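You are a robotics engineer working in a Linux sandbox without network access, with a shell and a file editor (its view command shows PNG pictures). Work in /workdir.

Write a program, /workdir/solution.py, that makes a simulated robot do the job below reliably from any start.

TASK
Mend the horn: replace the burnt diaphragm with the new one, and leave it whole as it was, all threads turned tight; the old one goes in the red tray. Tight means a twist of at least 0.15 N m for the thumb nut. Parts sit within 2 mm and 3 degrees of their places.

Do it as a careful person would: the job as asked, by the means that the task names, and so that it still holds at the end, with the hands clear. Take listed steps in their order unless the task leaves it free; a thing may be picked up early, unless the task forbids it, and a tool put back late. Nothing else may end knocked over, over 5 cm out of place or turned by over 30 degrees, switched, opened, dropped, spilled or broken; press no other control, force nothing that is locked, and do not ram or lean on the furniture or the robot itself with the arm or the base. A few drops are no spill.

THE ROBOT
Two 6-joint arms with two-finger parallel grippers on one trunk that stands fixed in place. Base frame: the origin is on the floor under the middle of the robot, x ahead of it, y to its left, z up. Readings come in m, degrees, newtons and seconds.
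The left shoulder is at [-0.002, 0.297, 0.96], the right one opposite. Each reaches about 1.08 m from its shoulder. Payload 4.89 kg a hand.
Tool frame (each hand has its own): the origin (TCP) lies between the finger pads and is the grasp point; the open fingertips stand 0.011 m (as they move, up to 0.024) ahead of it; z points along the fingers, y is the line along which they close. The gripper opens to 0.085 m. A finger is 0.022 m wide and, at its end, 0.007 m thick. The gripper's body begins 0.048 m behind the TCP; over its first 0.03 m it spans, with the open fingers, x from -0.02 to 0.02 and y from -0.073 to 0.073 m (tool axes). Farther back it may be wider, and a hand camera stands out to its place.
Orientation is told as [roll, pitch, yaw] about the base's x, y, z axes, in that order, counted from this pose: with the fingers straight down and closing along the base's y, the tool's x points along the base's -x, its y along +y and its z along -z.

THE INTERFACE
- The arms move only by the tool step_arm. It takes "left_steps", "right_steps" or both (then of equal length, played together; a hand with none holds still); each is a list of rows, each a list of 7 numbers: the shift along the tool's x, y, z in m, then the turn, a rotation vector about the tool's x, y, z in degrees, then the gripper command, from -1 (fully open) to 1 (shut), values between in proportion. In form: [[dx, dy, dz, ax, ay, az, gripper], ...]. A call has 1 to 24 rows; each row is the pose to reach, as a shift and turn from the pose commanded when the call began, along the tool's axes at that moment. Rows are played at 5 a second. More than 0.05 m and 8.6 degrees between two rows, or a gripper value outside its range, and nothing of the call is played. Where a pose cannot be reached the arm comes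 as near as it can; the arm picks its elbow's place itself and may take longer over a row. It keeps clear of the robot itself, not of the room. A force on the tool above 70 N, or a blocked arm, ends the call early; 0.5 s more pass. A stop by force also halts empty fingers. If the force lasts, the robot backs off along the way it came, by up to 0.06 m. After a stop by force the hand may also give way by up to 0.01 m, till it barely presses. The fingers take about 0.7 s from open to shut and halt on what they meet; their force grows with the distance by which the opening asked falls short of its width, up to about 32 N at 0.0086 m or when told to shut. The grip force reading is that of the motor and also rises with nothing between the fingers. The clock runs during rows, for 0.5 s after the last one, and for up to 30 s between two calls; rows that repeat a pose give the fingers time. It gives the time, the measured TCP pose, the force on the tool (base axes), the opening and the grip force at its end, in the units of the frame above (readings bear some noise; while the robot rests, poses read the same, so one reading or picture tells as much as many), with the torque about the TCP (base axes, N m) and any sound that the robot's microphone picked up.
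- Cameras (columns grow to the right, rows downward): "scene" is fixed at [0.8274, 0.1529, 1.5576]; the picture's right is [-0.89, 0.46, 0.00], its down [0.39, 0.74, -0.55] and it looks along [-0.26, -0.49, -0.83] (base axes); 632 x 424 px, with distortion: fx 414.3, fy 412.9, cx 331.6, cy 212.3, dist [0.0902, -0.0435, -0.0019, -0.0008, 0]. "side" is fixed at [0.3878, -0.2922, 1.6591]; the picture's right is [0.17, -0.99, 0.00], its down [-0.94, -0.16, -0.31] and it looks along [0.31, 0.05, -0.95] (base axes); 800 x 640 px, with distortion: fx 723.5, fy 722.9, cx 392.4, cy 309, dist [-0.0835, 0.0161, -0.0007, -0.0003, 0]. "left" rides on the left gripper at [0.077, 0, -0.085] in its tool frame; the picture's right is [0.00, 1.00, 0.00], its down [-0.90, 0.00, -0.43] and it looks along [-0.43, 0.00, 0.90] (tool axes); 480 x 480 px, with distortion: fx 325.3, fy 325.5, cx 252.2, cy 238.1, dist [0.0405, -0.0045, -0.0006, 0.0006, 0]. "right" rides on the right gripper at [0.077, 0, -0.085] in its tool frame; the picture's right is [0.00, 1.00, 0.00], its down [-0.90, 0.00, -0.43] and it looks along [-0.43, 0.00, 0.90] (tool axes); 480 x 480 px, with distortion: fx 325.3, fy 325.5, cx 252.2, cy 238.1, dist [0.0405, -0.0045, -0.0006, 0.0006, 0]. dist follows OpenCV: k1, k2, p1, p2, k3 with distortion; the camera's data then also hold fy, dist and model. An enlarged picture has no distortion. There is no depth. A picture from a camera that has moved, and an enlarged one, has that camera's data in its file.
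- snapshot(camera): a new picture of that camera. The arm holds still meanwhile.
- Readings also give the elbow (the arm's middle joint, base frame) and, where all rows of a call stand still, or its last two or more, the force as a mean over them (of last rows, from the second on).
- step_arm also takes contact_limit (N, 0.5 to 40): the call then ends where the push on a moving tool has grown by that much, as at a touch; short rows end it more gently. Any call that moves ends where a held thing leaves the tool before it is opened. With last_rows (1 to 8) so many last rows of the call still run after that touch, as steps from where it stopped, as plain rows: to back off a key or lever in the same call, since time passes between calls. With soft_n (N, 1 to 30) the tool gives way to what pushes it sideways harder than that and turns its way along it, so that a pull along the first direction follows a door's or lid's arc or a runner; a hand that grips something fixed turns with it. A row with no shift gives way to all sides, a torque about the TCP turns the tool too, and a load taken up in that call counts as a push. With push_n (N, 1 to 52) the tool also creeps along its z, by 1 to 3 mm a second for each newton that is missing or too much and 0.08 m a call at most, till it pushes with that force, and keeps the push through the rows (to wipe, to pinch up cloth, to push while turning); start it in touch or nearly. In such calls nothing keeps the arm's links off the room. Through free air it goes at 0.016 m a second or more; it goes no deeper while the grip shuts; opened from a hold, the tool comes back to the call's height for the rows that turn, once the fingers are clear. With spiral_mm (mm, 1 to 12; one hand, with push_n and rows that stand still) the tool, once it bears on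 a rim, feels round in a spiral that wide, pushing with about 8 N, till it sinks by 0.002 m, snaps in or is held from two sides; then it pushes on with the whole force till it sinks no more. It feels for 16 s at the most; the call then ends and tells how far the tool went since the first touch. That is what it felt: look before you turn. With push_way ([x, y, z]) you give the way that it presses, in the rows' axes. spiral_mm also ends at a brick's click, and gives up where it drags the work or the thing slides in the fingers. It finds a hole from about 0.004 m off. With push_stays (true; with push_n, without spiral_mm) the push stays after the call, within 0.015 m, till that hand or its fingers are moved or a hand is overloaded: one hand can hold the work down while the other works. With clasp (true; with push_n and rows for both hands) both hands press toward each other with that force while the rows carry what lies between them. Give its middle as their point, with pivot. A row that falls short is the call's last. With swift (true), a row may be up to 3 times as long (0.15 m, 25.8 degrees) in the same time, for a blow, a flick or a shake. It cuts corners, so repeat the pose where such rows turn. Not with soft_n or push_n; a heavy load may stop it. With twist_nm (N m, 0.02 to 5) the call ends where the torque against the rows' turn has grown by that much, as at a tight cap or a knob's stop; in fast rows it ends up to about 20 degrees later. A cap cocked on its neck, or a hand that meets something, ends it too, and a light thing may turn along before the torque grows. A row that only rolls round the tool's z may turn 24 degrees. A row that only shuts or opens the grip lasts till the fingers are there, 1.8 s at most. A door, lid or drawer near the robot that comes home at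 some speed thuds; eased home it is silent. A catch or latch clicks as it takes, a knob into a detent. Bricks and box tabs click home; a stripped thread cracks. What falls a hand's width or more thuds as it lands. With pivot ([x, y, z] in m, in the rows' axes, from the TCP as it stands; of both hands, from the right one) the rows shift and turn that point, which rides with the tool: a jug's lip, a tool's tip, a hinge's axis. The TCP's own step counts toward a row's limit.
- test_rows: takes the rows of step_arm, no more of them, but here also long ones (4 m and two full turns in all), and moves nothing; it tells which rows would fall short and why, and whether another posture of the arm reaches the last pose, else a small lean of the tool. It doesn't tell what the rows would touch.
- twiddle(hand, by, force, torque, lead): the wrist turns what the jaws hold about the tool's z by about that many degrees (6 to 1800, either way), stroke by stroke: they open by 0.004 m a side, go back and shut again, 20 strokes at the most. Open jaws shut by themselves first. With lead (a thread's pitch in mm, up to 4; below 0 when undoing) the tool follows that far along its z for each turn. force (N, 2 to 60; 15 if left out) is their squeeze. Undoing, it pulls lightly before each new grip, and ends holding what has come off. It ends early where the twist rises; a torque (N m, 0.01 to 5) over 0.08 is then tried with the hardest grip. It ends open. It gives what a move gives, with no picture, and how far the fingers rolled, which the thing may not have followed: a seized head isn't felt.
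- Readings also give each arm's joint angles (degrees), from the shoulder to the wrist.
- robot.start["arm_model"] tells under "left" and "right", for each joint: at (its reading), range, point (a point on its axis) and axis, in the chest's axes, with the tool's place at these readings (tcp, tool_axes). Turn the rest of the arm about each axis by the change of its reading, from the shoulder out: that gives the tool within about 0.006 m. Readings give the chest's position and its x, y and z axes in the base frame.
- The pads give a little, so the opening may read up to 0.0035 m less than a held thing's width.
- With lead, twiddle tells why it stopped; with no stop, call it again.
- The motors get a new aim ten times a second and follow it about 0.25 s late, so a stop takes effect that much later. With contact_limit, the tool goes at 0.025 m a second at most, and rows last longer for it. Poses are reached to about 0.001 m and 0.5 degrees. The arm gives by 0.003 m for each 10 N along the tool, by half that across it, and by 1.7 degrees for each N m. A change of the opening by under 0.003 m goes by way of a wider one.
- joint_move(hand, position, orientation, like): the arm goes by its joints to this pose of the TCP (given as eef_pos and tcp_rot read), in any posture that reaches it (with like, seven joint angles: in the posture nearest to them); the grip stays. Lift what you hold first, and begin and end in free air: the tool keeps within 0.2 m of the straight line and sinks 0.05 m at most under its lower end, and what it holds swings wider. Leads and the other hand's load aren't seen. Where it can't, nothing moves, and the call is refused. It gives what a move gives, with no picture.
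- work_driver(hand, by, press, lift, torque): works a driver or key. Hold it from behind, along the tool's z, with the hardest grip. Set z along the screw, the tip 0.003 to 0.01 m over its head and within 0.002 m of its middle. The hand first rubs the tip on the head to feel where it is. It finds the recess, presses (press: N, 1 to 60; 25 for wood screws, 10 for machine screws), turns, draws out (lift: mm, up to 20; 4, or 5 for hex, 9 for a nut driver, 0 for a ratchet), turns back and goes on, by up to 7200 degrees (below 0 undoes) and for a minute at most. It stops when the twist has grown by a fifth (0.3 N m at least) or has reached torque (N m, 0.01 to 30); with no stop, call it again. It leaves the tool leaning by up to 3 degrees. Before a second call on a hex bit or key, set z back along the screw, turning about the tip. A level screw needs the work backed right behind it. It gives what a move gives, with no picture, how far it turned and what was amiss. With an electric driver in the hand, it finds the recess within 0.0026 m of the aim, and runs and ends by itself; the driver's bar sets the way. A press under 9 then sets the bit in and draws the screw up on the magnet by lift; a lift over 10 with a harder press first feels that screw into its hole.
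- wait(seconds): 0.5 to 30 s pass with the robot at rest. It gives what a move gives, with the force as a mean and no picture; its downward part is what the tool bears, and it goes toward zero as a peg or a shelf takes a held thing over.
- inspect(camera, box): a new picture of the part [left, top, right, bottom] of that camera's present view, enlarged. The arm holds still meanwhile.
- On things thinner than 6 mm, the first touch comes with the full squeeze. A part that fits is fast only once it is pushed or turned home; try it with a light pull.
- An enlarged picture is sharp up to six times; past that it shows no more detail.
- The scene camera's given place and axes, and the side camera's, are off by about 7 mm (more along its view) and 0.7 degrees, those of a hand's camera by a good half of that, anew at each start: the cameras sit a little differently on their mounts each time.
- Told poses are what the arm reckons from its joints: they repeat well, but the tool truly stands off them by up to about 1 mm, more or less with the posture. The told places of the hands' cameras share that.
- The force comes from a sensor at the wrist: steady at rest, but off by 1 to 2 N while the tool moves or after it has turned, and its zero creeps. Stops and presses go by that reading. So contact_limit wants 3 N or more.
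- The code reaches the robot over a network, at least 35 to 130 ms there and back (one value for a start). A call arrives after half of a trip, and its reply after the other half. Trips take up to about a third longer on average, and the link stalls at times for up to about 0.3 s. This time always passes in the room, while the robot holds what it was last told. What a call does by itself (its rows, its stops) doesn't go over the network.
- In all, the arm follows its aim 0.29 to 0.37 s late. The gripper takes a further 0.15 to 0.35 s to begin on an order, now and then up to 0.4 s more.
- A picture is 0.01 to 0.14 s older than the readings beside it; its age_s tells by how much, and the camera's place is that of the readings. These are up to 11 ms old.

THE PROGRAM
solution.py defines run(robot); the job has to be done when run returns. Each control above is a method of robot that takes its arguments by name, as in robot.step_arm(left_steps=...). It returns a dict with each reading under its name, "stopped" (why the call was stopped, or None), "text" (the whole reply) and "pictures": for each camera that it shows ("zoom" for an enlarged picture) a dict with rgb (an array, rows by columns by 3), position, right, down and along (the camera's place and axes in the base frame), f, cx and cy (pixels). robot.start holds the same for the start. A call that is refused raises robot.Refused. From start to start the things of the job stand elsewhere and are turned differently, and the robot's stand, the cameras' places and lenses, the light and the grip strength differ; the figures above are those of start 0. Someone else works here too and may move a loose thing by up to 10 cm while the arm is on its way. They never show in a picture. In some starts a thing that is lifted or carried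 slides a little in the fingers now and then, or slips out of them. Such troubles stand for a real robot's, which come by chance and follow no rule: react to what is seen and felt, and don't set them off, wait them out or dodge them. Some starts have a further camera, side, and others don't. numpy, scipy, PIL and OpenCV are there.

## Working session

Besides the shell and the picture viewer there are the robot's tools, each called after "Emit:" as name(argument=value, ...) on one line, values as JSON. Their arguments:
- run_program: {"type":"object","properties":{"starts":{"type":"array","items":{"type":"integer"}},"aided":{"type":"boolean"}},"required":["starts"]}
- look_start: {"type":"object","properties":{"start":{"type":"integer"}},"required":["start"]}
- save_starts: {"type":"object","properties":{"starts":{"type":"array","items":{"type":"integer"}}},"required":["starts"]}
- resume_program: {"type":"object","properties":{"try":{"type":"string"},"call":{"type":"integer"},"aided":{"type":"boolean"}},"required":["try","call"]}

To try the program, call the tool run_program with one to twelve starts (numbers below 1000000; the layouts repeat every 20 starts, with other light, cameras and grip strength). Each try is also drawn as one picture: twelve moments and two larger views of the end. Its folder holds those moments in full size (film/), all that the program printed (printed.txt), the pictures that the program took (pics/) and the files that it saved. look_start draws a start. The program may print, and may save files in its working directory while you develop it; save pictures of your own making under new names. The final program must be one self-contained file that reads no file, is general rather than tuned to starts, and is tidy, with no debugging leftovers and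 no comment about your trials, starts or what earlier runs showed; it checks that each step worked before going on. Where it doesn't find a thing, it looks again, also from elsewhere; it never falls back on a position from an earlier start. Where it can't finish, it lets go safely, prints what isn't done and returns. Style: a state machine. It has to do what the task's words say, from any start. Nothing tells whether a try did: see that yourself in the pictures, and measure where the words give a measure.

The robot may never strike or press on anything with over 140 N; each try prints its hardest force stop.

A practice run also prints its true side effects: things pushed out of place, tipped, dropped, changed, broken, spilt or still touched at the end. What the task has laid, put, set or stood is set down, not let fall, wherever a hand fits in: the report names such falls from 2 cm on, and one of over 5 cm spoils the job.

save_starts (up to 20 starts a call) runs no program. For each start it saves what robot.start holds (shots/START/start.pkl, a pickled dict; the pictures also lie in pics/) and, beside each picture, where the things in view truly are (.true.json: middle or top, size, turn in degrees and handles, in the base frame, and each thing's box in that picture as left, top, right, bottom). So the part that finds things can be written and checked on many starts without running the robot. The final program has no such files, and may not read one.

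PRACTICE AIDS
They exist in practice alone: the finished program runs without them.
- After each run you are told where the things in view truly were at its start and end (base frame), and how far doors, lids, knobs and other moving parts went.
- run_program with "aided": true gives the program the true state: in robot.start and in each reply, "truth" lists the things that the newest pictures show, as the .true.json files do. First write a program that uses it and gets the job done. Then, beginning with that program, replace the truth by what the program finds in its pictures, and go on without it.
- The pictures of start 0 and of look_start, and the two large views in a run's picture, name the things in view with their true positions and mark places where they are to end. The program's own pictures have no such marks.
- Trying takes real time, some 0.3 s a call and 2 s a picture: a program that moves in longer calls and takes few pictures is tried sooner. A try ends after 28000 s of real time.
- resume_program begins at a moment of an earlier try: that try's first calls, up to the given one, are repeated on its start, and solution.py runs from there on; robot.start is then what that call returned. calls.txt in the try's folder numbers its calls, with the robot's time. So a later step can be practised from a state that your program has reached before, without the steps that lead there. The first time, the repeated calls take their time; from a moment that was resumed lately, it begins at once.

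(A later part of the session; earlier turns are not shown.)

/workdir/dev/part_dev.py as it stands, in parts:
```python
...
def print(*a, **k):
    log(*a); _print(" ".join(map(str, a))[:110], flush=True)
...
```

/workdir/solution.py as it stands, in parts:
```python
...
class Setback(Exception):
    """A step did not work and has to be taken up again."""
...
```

View /workdir/pics/m.png

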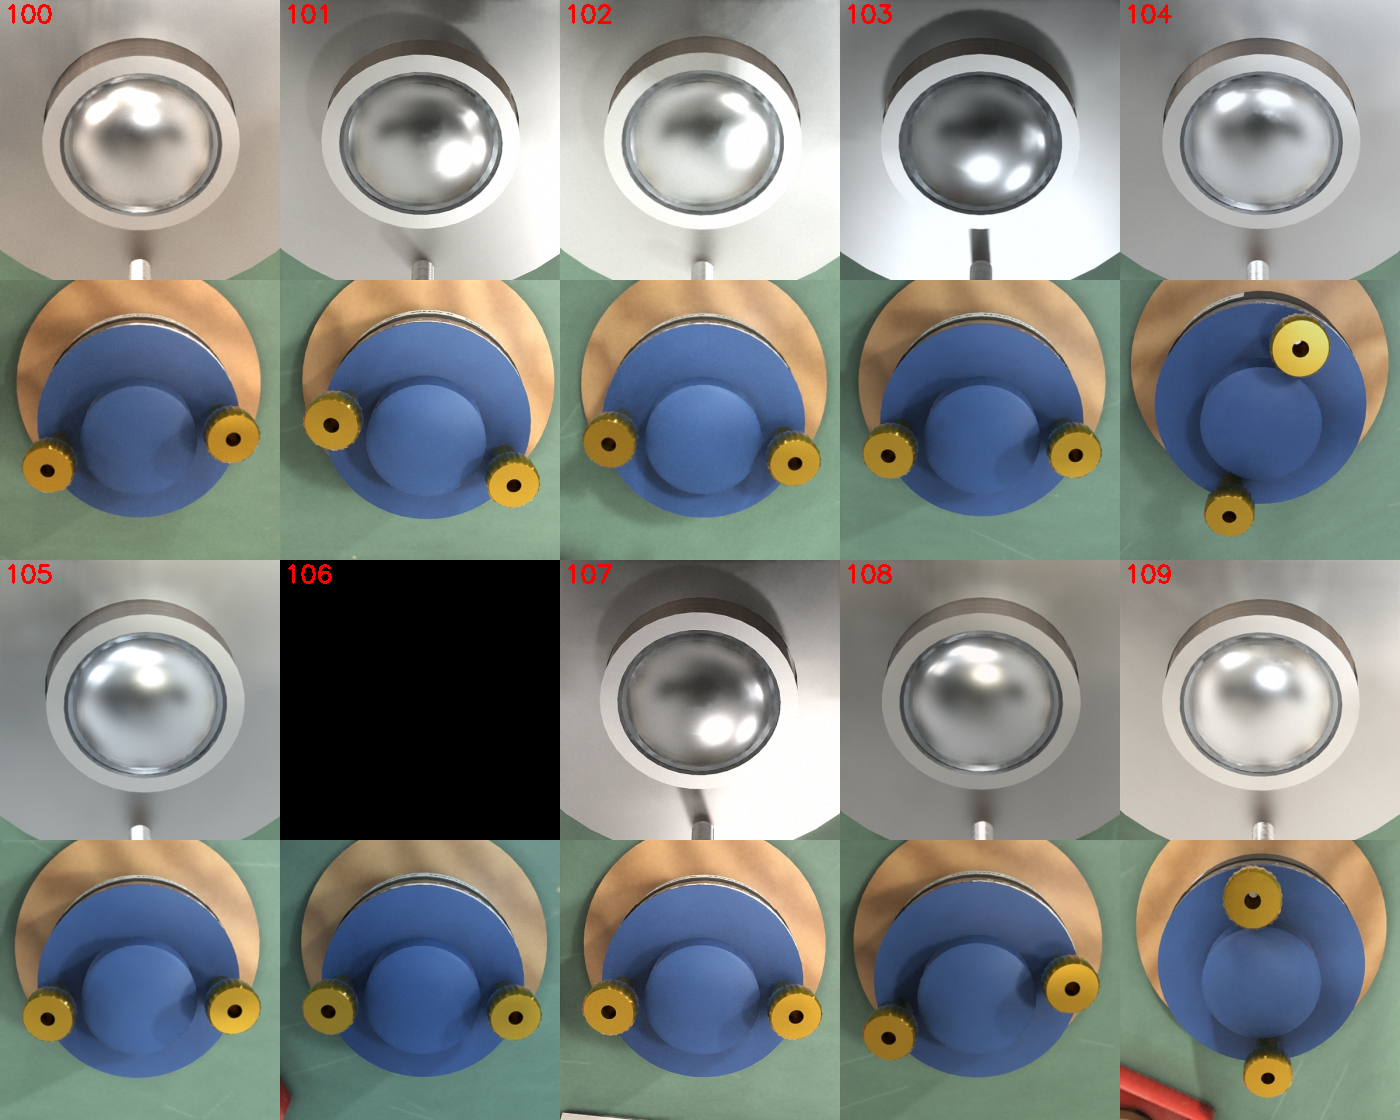

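View /workdir/runs/032_start101/film.png

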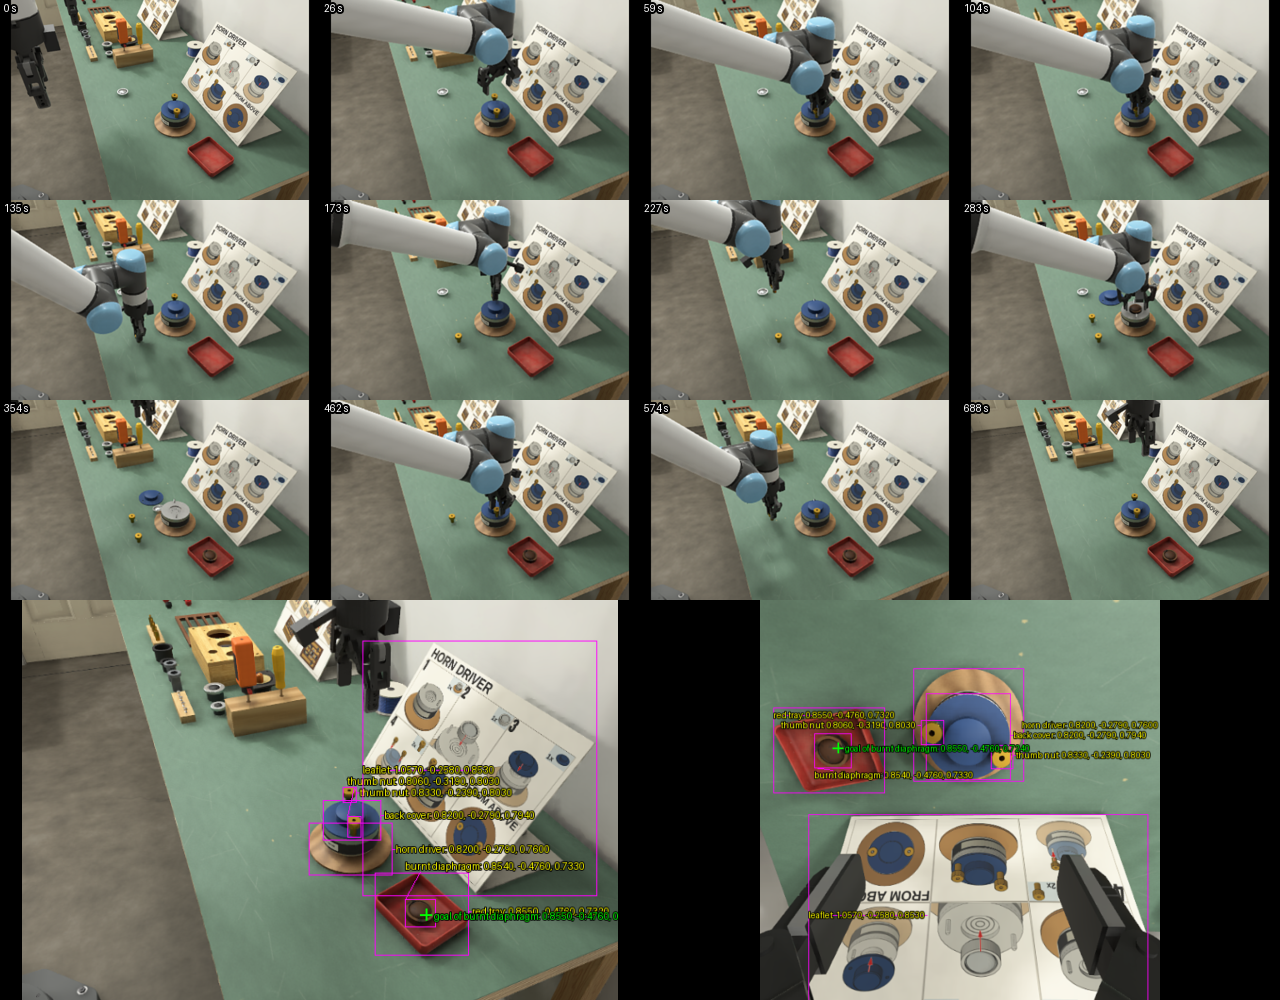

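```bash
cd /workdir && md5sum solution.py && wc -l solution.py && ls runs | tail -12 && ls runs/032_start106 && ls runs/032_start106/pics | head -100 && cat runs/032_start106/printed.txt
```

```text
f9fab21e8e0f2ea40e910766131c8cf8  solution.py
1781 solution.py
030_start65
031_start75
032_start100
032_start101
032_start102
032_start103
032_start104
032_start105
032_start106
032_start107
032_start108
032_start109
calls.txt
film
film.png
pics
printed.txt
solution.py
000_left.json
000_left.png
000_right.json
000_right.png
000_scene.json
000_scene.png
000_side.json
000_side.png
006_right.json
006_right.png
009_zoom.json
009_zoom.png
011_zoom.json
011_zoom.png
014_zoom.json
014_zoom.png
016_zoom.json
016_zoom.png
019_zoom.json
019_zoom.png
021_right.json
021_right.png
024_right.json
024_right.png
026_right.json
026_right.png
030_zoom.json
030_zoom.png
059_right.json
059_right.png
062_zoom.json
062_zoom.png
071_zoom.json
071_zoom.png
076_zoom.json
076_zoom.png
102_right.json
102_right.png
106_zoom.json
106_zoom.png
113_zoom.json
113_zoom.png
118_zoom.json
118_zoom.png
126_right.json
126_right.png
129_zoom.json
129_zoom.png
137_zoom.json
137_zoom.png
141_zoom.json
141_zoom.png
149_right.json
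149_right.png
153_zoom.json
153_zoom.png
160_zoom.json
160_zoom.png
164_right.json
164_right.png
165_zoom.json
165_zoom.png
168_zoom.json
168_zoom.png
178_zoom.json
178_zoom.png
182_zoom.json
182_zoom.png
194_zoom.json
194_zoom.png
198_zoom.json
198_zoom.png
207_zoom.json
207_zoom.png
209_zoom.json
209_zoom.png
215_zoom.json
215_zoom.png
219_zoom.json
219_zoom.png
228_zoom.json
228_zoom.png
229_zoom.json
229_zoom.png
240_zoom.json
240_zoom.png
284_zoom.json
284_zoom.png
288_zoom.json
288_zoom.png
297_zoom.json
297_zoom.png
298_zoom.json
298_zoom.png
314_zoom.json
314_zoom.png
357_zoom.json
357_zoom.png
360_right.json
360_right.png
The horn is mended.
```

```bash
cd /workdir && cat dev/ends.py && grep -n "def tighten_nut" -A60 solution.py
```

```text
# for each try of a run: the close-up of the seated new diaphragm and the last close-up of the horn
import sys,glob,cv2,numpy as np,json
sys.path.insert(0,'dev')
from t8 import *
tiles=[]
for d in sorted(glob.glob('runs/%s_*'%sys.argv[1])):
    z=sorted(glob.glob(d+'/pics/*_zoom.png'),key=lambda f:int(f.split('/')[-1].split('_')[0]))
    ims=[cv2.imread(f) for f in z]
    def tint(im):
        rgb=im[...,::-1].astype(np.float32); return steel(rgb).mean(),blue(rgb).mean(),green(rgb).mean()
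    T=[tint(i) for i in ims]
    cand=[k for k,t in enumerate(T) if t[0]>0.45 and t[1]<0.01 and t[2]<0.12]
    row=[ims[cand[-1]] if cand else ims[0]*0,ims[-1]]
    row=[cv2.resize(i,(280,280),interpolation=cv2.INTER_AREA) for i in row]
    cv2.putText(row[0],d.split('start')[1],(4,22),0,0.8,(0,0,255),2); tiles.append(np.vstack(row))
tiles+=[tiles[0]*0]*(-len(tiles)%5)
cv2.imwrite('pics/m.png',np.vstack([np.hstack(tiles[i:i+5]) for i in range(0,len(tiles),5)]))
1702:    def tighten_nut(self, nut):
1703-        height = self.grip_mounted_nut(nut, Arm.ROLL_RANGE)
1704-        for count in range(int((height / MM - 0.6) / THREAD_PITCH * 180 / Arm.ROLL_RANGE)):
1705-            if count:
1706-                self.grip_anew(nut, Arm.ROLL_RANGE)
1707-            self.turn_nut(-Arm.ROLL_RANGE)
1708-        twists = [0.0]
1709-        while len(twists) < 5 and max(twists) < self.AIMED_TWIST and sum(twist > self.TIGHT for twist in twists) < 2:
1710-            twists.append(self.wring(nut))
1711-        self.let_go()
1712-        pose = self.measure_nut(nut)
1713-        if max(twists) < self.TIGHT:
1714-            raise Setback(f"the {nut.name} took only {max(twists):.2f} N m")
1715-        if pose is None or pose.p[2] - self.seat_of(nut).p[2] > 0.002:
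1716-            raise Setback(f"the {nut.name} has not come down on the cover")
1717-
1718-    def inspect_horn(self):
1719-        self.look_at_horn(lambda: self.arm.facing(self.horn.p, (0, 0, 0.19)), Arm.FULL_OPENING)
1720-
1721-    def withdraw(self):
1722-        """Puts down what is still held and takes the hand up out of the way."""
1723-        if self.held:
1724-            self.put_down(self.held)
1725-        if self.arm:
1726-            self.arm.move(self.arm.at_level(self.arm.aim, self.bench + self.SURVEY_HEIGHT))
1727-
1728-
1729-# ---------------------------------------------------------------- the state machine
1730-
1731-# After a setback the machine goes back by so many states and on from there.
1732-State = namedtuple("State", "goal action part back", defaults=(None, 0))
1733-MOST_SETBACKS = 8
1734-
1735-
1736-def plan(job):
1737-    first, second = job.nuts
1738-    return [
1739-        State("find the horn", job.find_horn),
1740-        State("calibrate the hand camera", job.calibrate_camera, back=1),
1741-        State("survey the bench", job.survey_bench),
1742-        State("undo the first nut", job.undo_nut, first),
1743-        State("set the first nut aside", job.set_aside, first, back=1),
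1744-        State("undo the second nut", job.undo_nut, second),
1745-        State("set the second nut aside", job.set_aside, second, back=1),
1746-        State("lift the cover", job.take_out, job.cover),
1747-        State("set the cover aside", job.set_aside, job.cover),
1748-        State("lift the burnt diaphragm", job.take_out, job.old),
1749-        State("put the burnt diaphragm in the tray", job.bin_old, job.old),
1750-        State("seat the new diaphragm", job.seat_new, job.new),
1751-        State("seat the cover", job.seat_cover, job.cover),
1752-        State("start the first nut", job.start_nut, first),
1753-        State("tighten the first nut", job.tighten_nut, first, back=1),
1754-        State("start the second nut", job.start_nut, second),
1755-        State("tighten the second nut", job.tighten_nut, second, back=1),
1756-        State("check the tray", job.bin_old, job.old),
1757-        State("look the horn over", job.inspect_horn),
1758-    ]
1759-
1760-
1761-def work_through(job, states):
1762-    """Runs the states in turn, trying again after setbacks; gives the goals that were not reached."""
```

```bash
cd /workdir && python3 - <<'E'
import cv2,numpy as np
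ns=[178,182,194,198,207,209,215,219,228,229,240,357]
t=[]
for n in ns:
    im=cv2.resize(cv2.imread(f'runs/032_start106/pics/{n:03d}_zoom.png'),(280,280),interpolation=cv2.INTER_AREA)
    cv2.putText(im,str(n),(4,22),0,0.8,(0,0,255),2); t.append(im)
cv2.imwrite('pics/m106.png',np.vstack([np.hstack(t[i:i+4]) for i in range(0,12,4)]))
E
cat dev/build.sh; sed -n 1670,1716p solution.py; sed -n 1755,1781p solution.py
```

```text
#!/bin/bash
# build.sh [final | RESUME_STATE_FILE]
cd /workdir
if [ "$1" = final ]; then cat dev/part_{head,vision,arm,bench,job}.py | grep -v '# DEV$' > solution.py
else cat dev/part_{head,vision,arm,bench,job,dev}.py > solution.py
  if [ -n "$1" ]; then echo "RESUME = '$(cat $1)'" >> solution.py; fi
fi
python3 -m py_compile solution.py && wc -l solution.py
            poses = [self.seat_of(part) @ Pose(np.zeros(3), turn_z(angle)) @ part.in_hand.inverse() for angle in (0, 180)]
            return next(pose for pose in poses if abs(self.arm.roll_at(pose)) < Arm.ROLL_RANGE - 15)

        self.fetch(part)
        self.look_at_horn(lambda: self.arm.within_reach(over_studs().raised(0.07).shifted(-0.055 * over_studs().R[:, 0])))
        self.arm.move(over_studs().raised(0.035))
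        self.insert(part, over_studs, (STUD_TOP - PLATE_TOP) * MM, 0.001)
        self.let_go()
        self.mounted.add(part)
        if not self.measure_horn(8):
            self.mounted.discard(part)
            raise Setback("the back cover is not on its studs")

    def start_nut(self, nut):
        """Sets a nut on its stud and, bearing on it lightly, gives it its first turn."""
        def on_thread(point):
            return self.holding_at(point + THREAD_LENGTH * MM * UP, self.arm.easy_yaw(point) + Arm.ROLL_RANGE)

        if nut in self.mounted:
            return
        self.fetch(nut)
        view = self.look_at_horn(lambda: on_thread(self.seat_of(nut).p).raised(0.04))
        horn, share = fit([view], STUD.moved(STUDS[self.nuts.index(nut)], 0), self.horn, [0.6, 0.6, 0, 0, 0, 0])
        seat = self.seat_of(nut).p + horn.p - self.horn.p
        self.insert(nut, lambda: on_thread(seat), (STUD_TOP - COVER_TOP - THREAD_LENGTH) * MM, 0.0009)
        self.mounted.add(nut)
        self.held = None
        angle = -Arm.ROLL_RANGE - self.arm.roll
        poses = self.arm.revolution(angle, angle / 360 * THREAD_PITCH * MM, (self.arm.aim @ nut.in_hand).p)
        self.arm.play([pose.raised(-0.0008) for pose in poses])
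        self.let_go()

    def tighten_nut(self, nut):
        height = self.grip_mounted_nut(nut, Arm.ROLL_RANGE)
        for count in range(int((height / MM - 0.6) / THREAD_PITCH * 180 / Arm.ROLL_RANGE)):
            if count:
                self.grip_anew(nut, Arm.ROLL_RANGE)
            self.turn_nut(-Arm.ROLL_RANGE)
        twists = [0.0]
        while len(twists) < 5 and max(twists) < self.AIMED_TWIST and sum(twist > self.TIGHT for twist in twists) < 2:
            twists.append(self.wring(nut))
        self.let_go()
        pose = self.measure_nut(nut)
        if max(twists) < self.TIGHT:
            raise Setback(f"the {nut.name} took only {max(twists):.2f} N m")
        if pose is None or pose.p[2] - self.seat_of(nut).p[2] > 0.002:
            raise Setback(f"the {nut.name} has not come down on the cover")
        State("tighten the second nut", job.tighten_nut, second, back=1),
        State("check the tray", job.bin_old, job.old),
        State("look the horn over", job.inspect_horn),
    ]


def work_through(job, states):
    """Runs the states in turn, trying again after setbacks; gives the goals that were not reached."""
    index, setbacks = 0, Counter()
    while index < len(states) and setbacks[index] < MOST_SETBACKS:
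        state = states[index]
        try:
            job.take_stock()
            state.action(*[state.part] if state.part else [])
            index += 1
        except (Setback, job.robot.Refused) as setback:
            print(f"While trying to {state.goal}: {setback}")
            setbacks[index] += 1
            index -= state.back if setbacks[index] < MOST_SETBACKS else 0
    return [state.goal for state in states[index:]]


def run(robot):
    job = Job(robot)
    not_done = work_through(job, plan(job))
    not_done += work_through(job, [State("take the hands clear", job.withdraw)])
    print("Not done: " + "; ".join(not_done) if not_done else "The horn is mended.")
```

View /workdir/pics/m106.png

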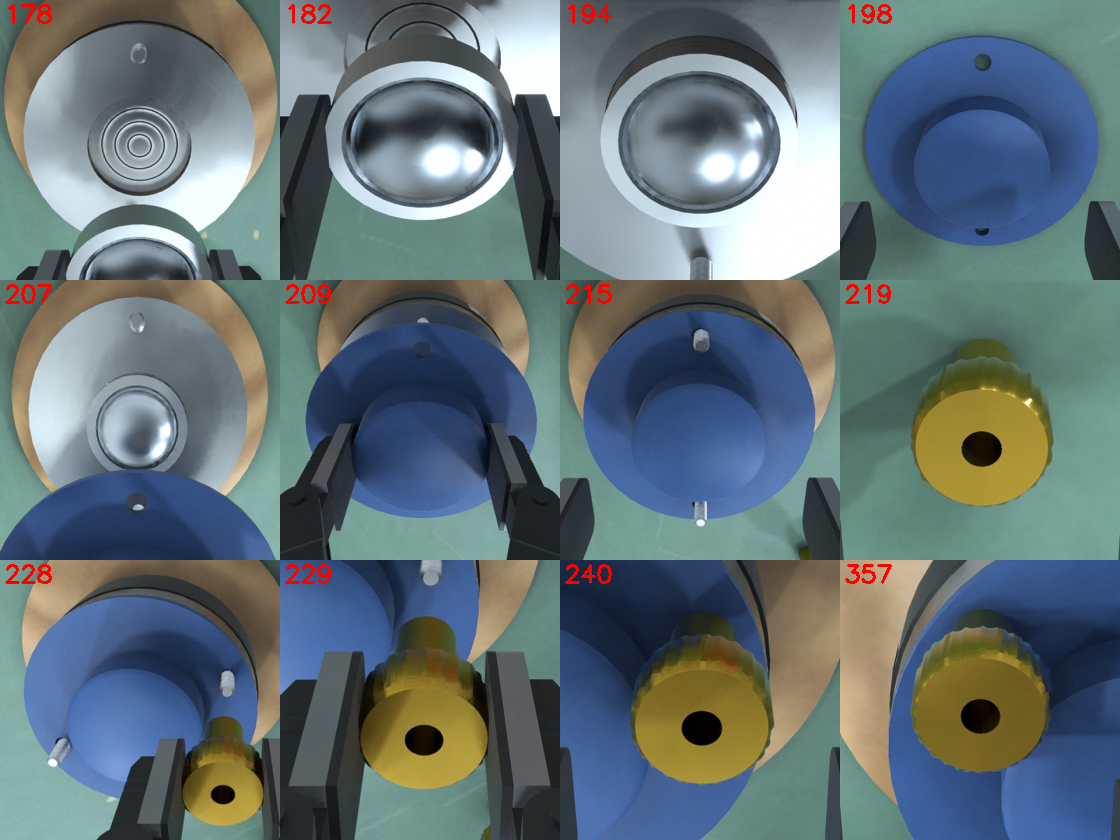

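```bash
cd /workdir && cp solution.py dev/solution_run032.py && python3 - <<'E'
p='dev/part_job.py'
s=open(p).read()
old='''            raise Setback(f"the {nut.name} has not come down on the cover")
'''
assert s.count(old)==1
s=s.replace(old,old+'''        print(f"The {nut.name} is tight at {max(twists):.2f} N m.")
''')
open(p,'w').write(s)
E
dev/build.sh final && diff dev/solution_run032.py solution.py; grep -n "def wring" -A32 solution.py
```

```text
1782 solution.py
1716a1717
>         print(f"The {nut.name} is tight at {max(twists):.2f} N m.")
1520:    def wring(self, nut):
1521-        """One tightening stroke, in steps that shorten once the nut bites; gives the twist that two readings have reached.
1522-
1523-        The wrist's cable adds a torque that changes with the roll; it is read on the way back, with open fingers.
1524-        """
1525-        self.arm.grip(nut.width + 0.01)
1526-        rolls = np.linspace(-Arm.ROLL_RANGE, Arm.ROLL_RANGE, 7)
1527-        cable = np.polynomial.Polynomial.fit(rolls, [self.arm.twist_at(roll) for roll in rolls], 4)
1528-        self.arm.grip(0.0)
1529-        self.check_nut(nut)
1530-        twists, short_steps = [0.0, 0.0], 0
1531-        while self.arm.roll > 3 - Arm.ROLL_RANGE and twists[-2] < self.AIMED_TWIST and short_steps < 24:
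1532-            short_steps += twists[-1] > 0.1
1533-            roll = max(self.arm.roll - (4.0 if short_steps else 22.0), -Arm.ROLL_RANGE)
1534-            twists = sorted(twists + [self.turn_nut(roll) - cable(roll)])
1535-        return twists[-2]
1536-
1537-    # ---- the states
1538-
1539-    def find_horn(self):
1540-        centre = np.array([0.65, 0.0, self.bench])
1541-        views = [View(picture) for picture in self.robot.start["pictures"].values()]
1542-        places = [point for point, _ in best_hints(views, HORN_PATCHES, centre, 0.75)[:2]] + [centre + [0, y, 0] for y in (-0.3, 0.0, 0.3)]
1543-        for place in places:
1544-            self.choose_arm(place)
1545-            view = self.overlook(place, self.SURVEY_HEIGHT)
1546-            for point, _ in rough_search(view, HORN_PATCHES, place, 0.25):
1547-                pair = nut_pair(view, point)
1548-                if pair is None:
1549-                    self.stand_over(point, (-0.02, 0, 0.25))
1550-                    pair = nut_pair(self.close_up(HORN_WHOLE, Pose(point), 30), point)
1551-                if pair is not None:
1552-                    self.horn = Pose(self.on_bench(pair.mean(0)), turn_z(bearing(pair[0] - pair[1])))
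```

Emit:
run_program(starts=[110,111,112,113,114,115,116,117,118,119], aided=false)

```text
start 110: the program ran to its end; ended at 621 s after 313 calls; force stops 0; side effects: none; picture: runs/033_start110/film.png
truly, at the start (base frame, m): horn driver middle [0.593, -0.287, 0.76], turned -95.0 degrees; new diaphragm middle [0.735, -0.361, 0.729], turned 54.0 degrees; back cover middle [0.593, -0.287, 0.794], turned -95.0 degrees; thumb nut middle [0.597, -0.245, 0.803], turned -95.0 degrees; thumb nut middle [0.59, -0.329, 0.803], turned -95.0 degrees; tray top [0.702, -0.49, 0.724], turned -62.0 degrees; electric cross screwdriver middle [0.667, 0.214, 0.879], turned 0.0 degrees; way bar (green end pushed in: it drives in; red: o middle [0.667, 0.209, 0.828], slid to 0.005 (shut -0.005, open 0.005); electric cross screwdriver shaft middle [0.667, 0.215, 0.775], turned to 0.0 degrees (shut 0.0, open 360.0); cross screwdriver middle [0.751, 0.215, 0.821], turned 0.0 degrees; tool block middle [0.71, 0.215, 0.755], turned 0.0 degrees; woofer screw middle [0.525, 0.309, 0.742], turned -90.0 degrees
truly, at the end (base frame, m): horn driver middle [0.593, -0.287, 0.76], turned -95.0 degrees; new diaphragm middle [0.593, -0.288, 0.787], turned 150.0 degrees; back cover middle [0.593, -0.288, 0.794], turned -95.0 degrees; thumb nut middle [0.597, -0.246, 0.803], turned -69.0 degrees; thumb nut middle [0.589, -0.329, 0.803], turned -105.0 degrees; burnt diaphragm middle [0.702, -0.491, 0.733], turned 163.0 degrees; tray top [0.702, -0.49, 0.724], turned -62.0 degrees; red tray middle [0.702, -0.49, 0.732], turned -62.0 degrees; bass port middle [0.53, 0.482, 0.746], turned -90.0 degrees; woofer screw middle [0.525, 0.411, 0.742], turned -90.0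 degrees; leaflet middle [0.952, -0.33, 0.853], turned -92.0 degrees; woofer screw middle [0.525, 0.377, 0.742], turned -90.0 degrees; electric cross screwdriver middle [0.667, 0.214, 0.879], turned 0.0 degrees; woofer screw middle [0.525, 0.343, 0.742], turned -90.0 degrees; bass port middle [0.53, 0.55, 0.746], turned -90.0 degrees; woofer screw middle [0.525, 0.309, 0.742], turned -90.0 degrees
truly, parts that move: way bar (green end pushed in: it drives in; red: o slides from -5 (shut) to 5 (open) mm: 5 at the start, 5 to 5 on the way, 5 at the end; electric cross screwdriver shaft turns from 0 (shut) to 360 (open) degrees: 0 at the start, 0 to 0 on the way, 0 at the end
While trying to set the first nut aside: stopped in row 23 (right hand): the held thing left the tool; the commanded pose is now the measured one
The thumb nut 1 is tight at 0.25 N m.
The thumb nut 2 is tight at 0.30 N m.
The horn is mended.

start 111: the program ran to its end; ended at 613 s after 327 calls; force stops 0; side effects: none; picture: runs/033_start111/film.png
truly, at the start (base frame, m): horn driver middle [0.774, -0.223, 0.76], turned -32.0 degrees; new diaphragm middle [0.729, -0.025, 0.729], turned 110.0 degrees; back cover middle [0.774, -0.223, 0.794], turned -32.0 degrees; thumb nut middle [0.738, -0.201, 0.803], turned -32.0 degrees; thumb nut middle [0.809, -0.245, 0.803], turned -32.0 degrees; tray top [0.692, -0.422, 0.724], turned -71.0 degrees; electric cross screwdriver middle [0.767, 0.164, 0.879], turned 0.0 degrees; way bar (green end pushed in: it drives in; red: o middle [0.767, 0.159, 0.828], slid to 0.005 (shut -0.005, open 0.005); cross screwdriver middle [0.851, 0.165, 0.821], turned 0.0 degrees; electric cross screwdriver shaft middle [0.767, 0.165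, 0.775], turned to 0.0 degrees (shut 0.0, open 360.0); woofer screw middle [0.625, 0.259, 0.742], turned -90.0 degrees; tool block middle [0.81, 0.165, 0.755], turned 0.0 degrees; dome tweeter middle [0.708, 0.262, 0.734], turned -90.0 degrees; woofer screw middle [0.625, 0.293, 0.742], turned -90.0 degrees; woofer screw middle [0.625, 0.327, 0.742], turned -90.0 degrees; screw block middle [0.625, 0.31, 0.73], turned -90.0 degrees
truly, at the end (base frame, m): horn driver middle [0.774, -0.223, 0.76], turned -32.0 degrees; new diaphragm middle [0.773, -0.223, 0.787], turned 52.0 degrees; back cover middle [0.774, -0.222, 0.794], turned -32.0 degrees; thumb nut middle [0.738, -0.2, 0.803], turned -19.0 degrees; thumb nut middle [0.809, -0.245, 0.803], turned -11.0 degrees; burnt diaphragm middle [0.691, -0.423, 0.733], turned -11.0 degrees; tray top [0.692, -0.422, 0.724], turned -71.0 degrees; leaflet middle [1.054, -0.28, 0.853], turned -80.0 degrees; red tray middle [0.692, -0.422, 0.732], turned -71.0 degrees; electric cross screwdriver middle [0.767, 0.164, 0.879], turned 0.0 degrees; way bar (green end pushed in: it drives in; red: o middle [0.767, 0.159, 0.828], slid to 0.005 (shut -0.005, open 0.005); cross screwdriver middle [0.851, 0.165, 0.821], turned 0.0 degrees
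truly, parts that move: way bar (green end pushed in: it drives in; red: o slides from -5 (shut) to 5 (open) mm: 5 at the start, 5 to 5 on the way, 5 at the end; electric cross screwdriver shaft turns from 0 (shut) to 360 (open) degrees: 0 at the start, 0 to 0 on the way, 0 at the end
The thumb nut 1 is tight at 0.24 N m.
The thumb nut 2 is tight at 0.31 N m.
The horn is mended.

start 112: the program ran to its end; ended at 666 s after 335 calls; force stops 0; side effects: none; picture: runs/033_start112/film.png
truly, at the start (base frame, m): horn driver middle [0.772, -0.271, 0.76], turned -71.0 degrees; new diaphragm middle [0.815, 0.066, 0.729], turned 111.0 degrees; back cover middle [0.772, -0.271, 0.794], turned -71.0 degrees; thumb nut middle [0.759, -0.231, 0.803], turned -71.0 degrees; thumb nut middle [0.785, -0.31, 0.803], turned -71.0 degrees; tray top [0.71, -0.504, 0.724], turned -72.0 degrees; electric cross screwdriver middle [0.717, 0.214, 0.879], turned 0.0 degrees; way bar (green end pushed in: it drives in; red: o middle [0.717, 0.209, 0.828], slid to 0.005 (shut -0.005, open 0.005); cross screwdriver middle [0.801, 0.215, 0.821], turned 0.0 degrees; electric cross screwdriver shaft middle [0.717, 0.215, 0.775], turned to 0.0 degrees (shut 0.0, open 360.0); tool block middle [0.76, 0.215, 0.755], turned 0.0 degrees; woofer screw middle [0.575, 0.309, 0.742], turned -90.0 degrees; dome tweeter middle [0.658, 0.312, 0.734], turned -90.0 degrees; woofer screw middle [0.575, 0.343, 0.742], turned -90.0 degrees; red tray middle [0.71, -0.504, 0.732], turned -72.0 degrees; screw block middle [0.575, 0.36, 0.73], turned -90.0 degrees
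truly, at the end (base frame, m): horn driver middle [0.772, -0.271, 0.76], turned -72.0 degrees; new diaphragm middle [0.772, -0.271, 0.787], turned 21.0 degrees; back cover middle [0.772, -0.271, 0.794], turned -71.0 degrees; thumb nut middle [0.759, -0.231, 0.803], turned -85.0 degrees; thumb nut middle [0.785, -0.311, 0.803], turned -99.0 degrees; burnt diaphragm middle [0.711, -0.504, 0.733], turned -19.0 degrees; tray top [0.71, -0.504, 0.724], turned -72.0 degrees; leaflet middle [1.007, -0.298, 0.853], turned -93.0 degrees; red tray middle [0.71, -0.504, 0.732], turned -72.0 degrees; bass port middle [0.58, 0.482, 0.746], turned -90.0 degrees; woofer screw middle [0.575, 0.343, 0.742], turned -90.0 degrees
truly, parts that move: way bar (green end pushed in: it drives in; red: o slides from -5 (shut) to 5 (open) mm: 5 at the start, 5 to 5 on the way, 5 at the end; electric cross screwdriver shaft turns from 0 (shut) to 360 (open) degrees: 0 at the start, 0 to 0 on the way, 0 at the end
The thumb nut 1 is tight at 0.23 N m.
The thumb nut 2 is tight at 0.23 N m.
The horn is mended.

start 113: the program ran to its end; ended at 624 s after 315 calls; force stops 0; side effects: none; picture: runs/033_start113/film.png
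truly, at the start (base frame, m): horn driver middle [0.773, -0.308, 0.76], turned -78.0 degrees; new diaphragm middle [0.83, -0.156, 0.729], turned -154.0 degrees; back cover middle [0.773, -0.308, 0.794], turned -78.0 degrees; thumb nut middle [0.764, -0.267, 0.803], turned -78.0 degrees; thumb nut middle [0.781, -0.349, 0.803], turned -78.0 degrees; tray top [0.862, -0.497, 0.724], turned -79.0 degrees; electric cross screwdriver middle [0.767, 0.164, 0.879], turned 0.0 degrees; way bar (green end pushed in: it drives in; red: o middle [0.767, 0.159, 0.828], slid to 0.005 (shut -0.005, open 0.005); electric cross screwdriver shaft middle [0.767, 0.165, 0.775], turned to 0.0 degrees (shut 0.0, open 360.0); cross screwdriver middle [0.851, 0.165, 0.821], turned 0.0 degrees; woofer screw middle [0.625, 0.259, 0.742], turned -90.0 degrees; tool block middle [0.81, 0.165, 0.755], turned 0.0 degrees; red tray middle [0.862, -0.497, 0.732], turned -79.0 degrees; woofer screw middle [0.625, 0.293, 0.742], turned -90.0 degrees; dome tweeter middle [0.708, 0.262, 0.734], turned -90.0 degrees
truly, at the end (base frame, m): horn driver middle [0.773, -0.308, 0.76], turned -78.0 degrees; new diaphragm middle [0.773, -0.308, 0.787], turned 113.0 degrees; back cover middle [0.773, -0.308, 0.794], turned -79.0 degrees; thumb nut middle [0.765, -0.267, 0.803], turned -106.0 degrees; thumb nut middle [0.781, -0.349, 0.803], turned -96.0 degrees; burnt diaphragm middle [0.861, -0.498, 0.733], turned -15.0 degrees; tray top [0.862, -0.497, 0.724], turned -79.0 degrees; red tray middle [0.862, -0.497, 0.732], turned -79.0 degrees; leaflet middle [1.092, -0.319, 0.853], turned -84.0 degrees
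truly, parts that move: way bar (green end pushed in: it drives in; red: o slides from -5 (shut) to 5 (open) mm: 5 at the start, 5 to 5 on the way, 5 at the end; electric cross screwdriver shaft turns from 0 (shut) to 360 (open) degrees: 0 at the start, 0 to 0 on the way, 0 at the end
The thumb nut 1 is tight at 0.26 N m.
The thumb nut 2 is tight at 0.27 N m.
The horn is mended.

start 114: the program ran to its end; ended at 628 s after 332 calls; force stops 0; side effects: none; picture: runs/033_start114/film.png
truly, at the start (base frame, m): horn driver middle [0.76, -0.156, 0.76], turned -139.0 degrees; new diaphragm middle [0.889, 0.074, 0.729], turned 53.0 degrees; back cover middle [0.76, -0.156, 0.794], turned -139.0 degrees; thumb nut middle [0.792, -0.129, 0.803], turned -139.0 degrees; thumb nut middle [0.729, -0.184, 0.803], turned -139.0 degrees; tray top [0.72, -0.381, 0.724], turned -114.0 degrees; red tray middle [0.72, -0.381, 0.732], turned -114.0 degrees; electric cross screwdriver middle [0.817, 0.264, 0.879], turned 0.0 degrees; way bar (green end pushed in: it drives in; red: o middle [0.817, 0.259, 0.828], slid to 0.005 (shut -0.005, open 0.005); woofer screw middle [0.675, 0.359, 0.742], turned -90.0 degrees; electric cross screwdriver shaft middle [0.817, 0.264, 0.775], turned to 0.0 degrees (shut 0.0, open 360.0); woofer screw middle [0.675, 0.393, 0.742], turned -90.0 degrees; cross screwdriver middle [0.901, 0.265, 0.821], turned 0.0 degrees; dome tweeter middle [0.758, 0.362, 0.734], turned -90.0 degrees; screw block middle [0.675, 0.41, 0.73], turned -90.0 degrees; tool block middle [0.86, 0.265, 0.755], turned 0.0 degrees
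truly, at the end (base frame, m): horn driver middle [0.761, -0.155, 0.76], turned -139.0 degrees; new diaphragm middle [0.76, -0.155, 0.787], turned 80.0 degrees; back cover middle [0.761, -0.156, 0.794], turned -139.0 degrees; thumb nut middle [0.792, -0.128, 0.803], turned -160.0 degrees; thumb nut middle [0.729, -0.183, 0.803], turned -121.0 degrees; burnt diaphragm middle [0.72, -0.381, 0.733], turned 172.0 degrees; tray top [0.72, -0.381, 0.724], turned -114.0 degrees; red tray middle [0.72, -0.381, 0.732], turned -114.0 degrees; leaflet middle [1.134, -0.186, 0.853], turned -82.0 degrees; electric cross screwdriver middle [0.817, 0.264, 0.879], turned 0.0 degrees
truly, parts that move: way bar (green end pushed in: it drives in; red: o slides from -5 (shut) to 5 (open) mm: 5 at the start, 5 to 5 on the way, 5 at the end; electric cross screwdriver shaft turns from 0 (shut) to 360 (open) degrees: 0 at the start, 0 to 0 on the way, 0 at the end
The thumb nut 1 is tight at 0.27 N m.
The thumb nut 2 is tight at 0.25 N m.
The horn is mended.

start 115: the program ran to its end; ended at 649 s after 330 calls; force stops 0; side effects: none; picture: runs/033_start115/film.png
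truly, at the start (base frame, m): horn driver middle [0.565, -0.288, 0.76], turned -115.0 degrees; new diaphragm middle [0.74, -0.15, 0.729], turned -153.0 degrees; back cover middle [0.565, -0.288, 0.794], turned -115.0 degrees; thumb nut middle [0.582, -0.25, 0.803], turned -115.0 degrees; thumb nut middle [0.547, -0.326, 0.803], turned -115.0 degrees; tray top [0.636, -0.503, 0.724], turned -68.0 degrees; electric cross screwdriver middle [0.667, 0.164, 0.879], turned 0.0 degrees; red tray middle [0.636, -0.503, 0.732], turned -68.0 degrees; way bar (green end pushed in: it drives in; red: o middle [0.667, 0.159, 0.828], slid to 0.005 (shut -0.005, open 0.005); cross screwdriver middle [0.751, 0.165, 0.821], turned 0.0 degrees; electric cross screwdriver shaft middle [0.667, 0.165, 0.775], turned to 0.0 degrees (shut 0.0, open 360.0); tool block middle [0.71, 0.165, 0.755], turned 0.0 degrees; woofer screw middle [0.525, 0.259, 0.742], turned -90.0 degrees; dome tweeter middle [0.608, 0.262, 0.734], turned -90.0 degrees
truly, at the end (base frame, m): horn driver middle [0.565, -0.288, 0.76], turned -115.0 degrees; new diaphragm middle [0.565, -0.289, 0.787], turned -89.0 degrees; back cover middle [0.565, -0.288, 0.794], turned -115.0 degrees; thumb nut middle [0.582, -0.25, 0.803], turned -136.0 degrees; thumb nut middle [0.547, -0.326, 0.803], turned -97.0 degrees; burnt diaphragm middle [0.636, -0.503, 0.733], turned 159.0 degrees; tray top [0.636, -0.503, 0.724], turned -68.0 degrees; red tray middle [0.636, -0.503, 0.732], turned -68.0 degrees; bass port middle [0.53, 0.432, 0.746], turned -90.0 degrees; bass port middle [0.53, 0.5, 0.746], turned -90.0 degrees; woofer screw middle [0.525, 0.361, 0.742], turned -90.0 degrees; woofer screw middle [0.525, 0.327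, 0.742], turned -90.0 degrees; woofer screw middle [0.525, 0.293, 0.742], turned -90.0 degrees; leaflet middle [0.949, -0.326, 0.853], turned -76.0 degrees
truly, parts that move: way bar (green end pushed in: it drives in; red: o slides from -5 (shut) to 5 (open) mm: 5 at the start, 5 to 5 on the way, 5 at the end; electric cross screwdriver shaft turns from 0 (shut) to 360 (open) degrees: 0 at the start, 0 to 0 on the way, 0 at the end
The thumb nut 1 is tight at 0.23 N m.
The thumb nut 2 is tight at 0.25 N m.
The horn is mended.

start 116: the program ran to its end; ended at 720 s after 351 calls; force stops 0; side effects: none; picture: runs/033_start116/film.png
truly, at the start (base frame, m): horn driver middle [0.737, -0.218, 0.76], turned -140.0 degrees; new diaphragm middle [0.693, -0.008, 0.729], turned -55.0 degrees; back cover middle [0.737, -0.218, 0.794], turned -140.0 degrees; thumb nut middle [0.769, -0.191, 0.803], turned -140.0 degrees; thumb nut middle [0.704, -0.245, 0.803], turned -140.0 degrees; tray top [0.669, -0.502, 0.724], turned -64.0 degrees; electric cross screwdriver middle [0.717, 0.214, 0.879], turned 0.0 degrees; red tray middle [0.669, -0.502, 0.732], turned -64.0 degrees; way bar (green end pushed in: it drives in; red: o middle [0.717, 0.209, 0.828], slid to 0.005 (shut -0.005, open 0.005); cross screwdriver middle [0.801, 0.215, 0.821], turned 0.0 degrees; electric cross screwdriver shaft middle [0.717, 0.214, 0.775], turned to 0.0 degrees (shut 0.0, open 360.0); woofer screw middle [0.575, 0.309, 0.742], turned -90.0 degrees; tool block middle [0.76, 0.215, 0.755], turned 0.0 degrees; woofer screw middle [0.575, 0.343, 0.742], turned -90.0 degrees; dome tweeter middle [0.658, 0.312, 0.734], turned -90.0 degrees; screw block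 middle [0.575, 0.36, 0.73], turned -90.0 degrees
truly, at the end (base frame, m): horn driver middle [0.736, -0.218, 0.76], turned -140.0 degrees; new diaphragm middle [0.737, -0.218, 0.787], turned -46.0 degrees; back cover middle [0.736, -0.218, 0.794], turned -140.0 degrees; thumb nut middle [0.769, -0.191, 0.803], turned -149.0 degrees; thumb nut middle [0.704, -0.245, 0.803], turned 97.0 degrees; burnt diaphragm middle [0.668, -0.502, 0.733], turned 160.0 degrees; tray top [0.669, -0.502, 0.724], turned -64.0 degrees; leaflet middle [0.986, -0.24, 0.853], turned -88.0 degrees; red tray middle [0.669, -0.502, 0.732], turned -64.0 degrees; bass port middle [0.58, 0.482, 0.746], turned -90.0 degrees; woofer screw middle [0.575, 0.377, 0.742], turned -90.0 degrees; woofer screw middle [0.575, 0.343, 0.742], turned -90.0 degrees
truly, parts that move: way bar (green end pushed in: it drives in; red: o slides from -5 (shut) to 5 (open) mm: 5 at the start, 5 to 5 on the way, 5 at the end; electric cross screwdriver shaft turns from 0 (shut) to 360 (open) degrees: 0 at the start, 0 to 0 on the way, 0 at the end
While trying to set the second nut aside: stopped in row 17 (right hand): the held thing left the tool; the commanded pose is now the measured one
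The thumb nut 1 is tight at 0.24 N m.
The thumb nut 2 is tight at 0.33 N m.
The horn is mended.

start 117: the program ran to its end; ended at 636 s after 328 calls; force stops 0; side effects: none; picture: runs/033_start117/film.png
truly, at the start (base frame, m): horn driver middle [0.796, -0.232, 0.76], turned -62.0 degrees; new diaphragm middle [0.822, -0.039, 0.729], turned -82.0 degrees; back cover middle [0.796, -0.232, 0.794], turned -62.0 degrees; thumb nut middle [0.777, -0.195, 0.803], turned -62.0 degrees; thumb nut middle [0.816, -0.269, 0.803], turned -62.0 degrees; tray top [0.85, -0.502, 0.724], turned -76.0 degrees; electric cross screwdriver middle [0.767, 0.214, 0.879], turned 0.0 degrees; way bar (green end pushed in: it drives in; red: o middle [0.767, 0.209, 0.828], slid to 0.005 (shut -0.005, open 0.005); electric cross screwdriver shaft middle [0.767, 0.215, 0.775], turned to 0.0 degrees (shut 0.0, open 360.0); cross screwdriver middle [0.851, 0.215, 0.821], turned 0.0 degrees; woofer screw middle [0.625, 0.309, 0.742], turned -90.0 degrees; tool block middle [0.81, 0.215, 0.755], turned 0.0 degrees; dome tweeter middle [0.708, 0.312, 0.734], turned -90.0 degrees; screw block middle [0.625, 0.36, 0.73], turned -90.0 degrees
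truly, at the end (base frame, m): horn driver middle [0.796, -0.232, 0.76], turned -62.0 degrees; new diaphragm middle [0.797, -0.232, 0.787], turned -169.0 degrees; back cover middle [0.797, -0.232, 0.794], turned -62.0 degrees; thumb nut middle [0.777, -0.195, 0.803], turned -92.0 degrees; thumb nut middle [0.816, -0.269, 0.803], turned -47.0 degrees; burnt diaphragm middle [0.851, -0.502, 0.733], turned -15.0 degrees; tray top [0.85, -0.502, 0.724], turned -76.0 degrees; leaflet middle [1.085, -0.356, 0.853], turned -95.0 degrees; red tray middle [0.85, -0.502, 0.732], turned -76.0 degrees
truly, parts that move: way bar (green end pushed in: it drives in; red: o slides from -5 (shut) to 5 (open) mm: 5 at the start, 5 to 5 on the way, 5 at the end; electric cross screwdriver shaft turns from 0 (shut) to 360 (open) degrees: 0 at the start, 0 to 0 on the way, 0 at the end
The thumb nut 1 is tight at 0.24 N m.
The thumb nut 2 is tight at 0.23 N m.
The horn is mended.

start 118: the program ran to its end; ended at 634 s after 310 calls; force stops 0; side effects: none; picture: runs/033_start118/film.png
truly, at the start (base frame, m): horn driver middle [0.782, -0.201, 0.76], turned -101.0 degrees; new diaphragm middle [0.69, -0.007, 0.729], turned -71.0 degrees; back cover middle [0.782, -0.201, 0.794], turned -101.0 degrees; thumb nut middle [0.79, -0.16, 0.803], turned -101.0 degrees; thumb nut middle [0.774, -0.242, 0.803], turned -101.0 degrees; tray top [0.929, -0.423, 0.724], turned -80.0 degrees; electric cross screwdriver middle [0.817, 0.264, 0.879], turned 0.0 degrees; way bar (green end pushed in: it drives in; red: o middle [0.817, 0.259, 0.828], slid to 0.005 (shut -0.005, open 0.005); electric cross screwdriver shaft middle [0.817, 0.264, 0.775],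 turned to 0.0 degrees (shut 0.0, open 360.0)
truly, at the end (base frame, m): horn driver middle [0.782, -0.201, 0.76], turned -102.0 degrees; new diaphragm middle [0.782, -0.2, 0.787], turned -11.0 degrees; back cover middle [0.783, -0.201, 0.794], turned -102.0 degrees; thumb nut middle [0.79, -0.16, 0.803], turned -78.0 degrees; thumb nut middle [0.774, -0.242, 0.803], turned -126.0 degrees; burnt diaphragm middle [0.928, -0.423, 0.733], turned 171.0 degrees; tray top [0.929, -0.423, 0.724], turned -80.0 degrees; red tray middle [0.929, -0.423, 0.732], turned -80.0 degrees; leaflet middle [1.13, -0.303, 0.853], turned -82.0 degrees
truly, parts that move: way bar (green end pushed in: it drives in; red: o slides from -5 (shut) to 5 (open) mm: 5 at the start, 5 to 5 on the way, 5 at the end; electric cross screwdriver shaft turns from 0 (shut) to 360 (open) degrees: 0 at the start, 0 to 0 on the way, 0 at the end
The thumb nut 1 is tight at 0.24 N m.
The thumb nut 2 is tight at 0.26 N m.
The horn is mended.

start 119: the program ran to its end; ended at 660 s after 328 calls; force stops 0; side effects: none; picture: runs/033_start119/film.png
truly, at the start (base frame, m): horn driver middle [0.766, -0.248, 0.76], turned -116.0 degrees; new diaphragm middle [0.654, -0.084, 0.729], turned -135.0 degrees; back cover middle [0.766, -0.248, 0.794], turned -116.0 degrees; thumb nut middle [0.784, -0.21, 0.803], turned -116.0 degrees; thumb nut middle [0.748, -0.286, 0.803], turned -116.0 degrees; tray top [0.633, -0.483, 0.724], turned -73.0 degrees; electric cross screwdriver middle [0.717, 0.214, 0.879], turned 0.0 degrees; red tray middle [0.633, -0.483, 0.732], turned -73.0 degrees; way bar (green end pushed in: it drives in; red: o middle [0.717, 0.209, 0.828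], slid to 0.005 (shut -0.005, open 0.005); electric cross screwdriver shaft middle [0.717, 0.215, 0.775], turned to 0.0 degrees (shut 0.0, open 360.0); cross screwdriver middle [0.801, 0.215, 0.821], turned 0.0 degrees; tool block middle [0.76, 0.215, 0.755], turned 0.0 degrees; woofer screw middle [0.575, 0.309, 0.742], turned -90.0 degrees; woofer screw middle [0.575, 0.343, 0.742], turned -90.0 degrees; dome tweeter middle [0.658, 0.312, 0.734], turned -90.0 degrees; screw block middle [0.575, 0.36, 0.73], turned -90.0 degrees
truly, at the end (base frame, m): horn driver middle [0.766, -0.248, 0.76], turned -116.0 degrees; new diaphragm middle [0.766, -0.248, 0.787], turned -81.0 degrees; back cover middle [0.766, -0.248, 0.794], turned -115.0 degrees; thumb nut middle [0.784, -0.21, 0.803], turned -89.0 degrees; thumb nut middle [0.748, -0.286, 0.803], turned -99.0 degrees; burnt diaphragm middle [0.632, -0.484, 0.733], turned 161.0 degrees; tray top [0.633, -0.483, 0.724], turned -73.0 degrees; leaflet middle [1.004, -0.256, 0.853], turned -84.0 degrees; red tray middle [0.633, -0.483, 0.732], turned -73.0 degrees; woofer screw middle [0.575, 0.343, 0.742], turned -90.0 degrees
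truly, parts that move: way bar (green end pushed in: it drives in; red: o slides from -5 (shut) to 5 (open) mm: 5 at the start, 5 to 5 on the way, 5 at the end; electric cross screwdriver shaft turns from 0 (shut) to 360 (open) degrees: 0 at the start, 0 to 0 on the way, 0 at the end
While trying to seat the new diaphragm: stopped in row 5 (right hand): the held thing left the tool; the commanded pose is now the measured one
The thumb nut 1 is tight at 0.23 N m.
The thumb nut 2 is tight at 0.23 N m.
The horn is mended.
```

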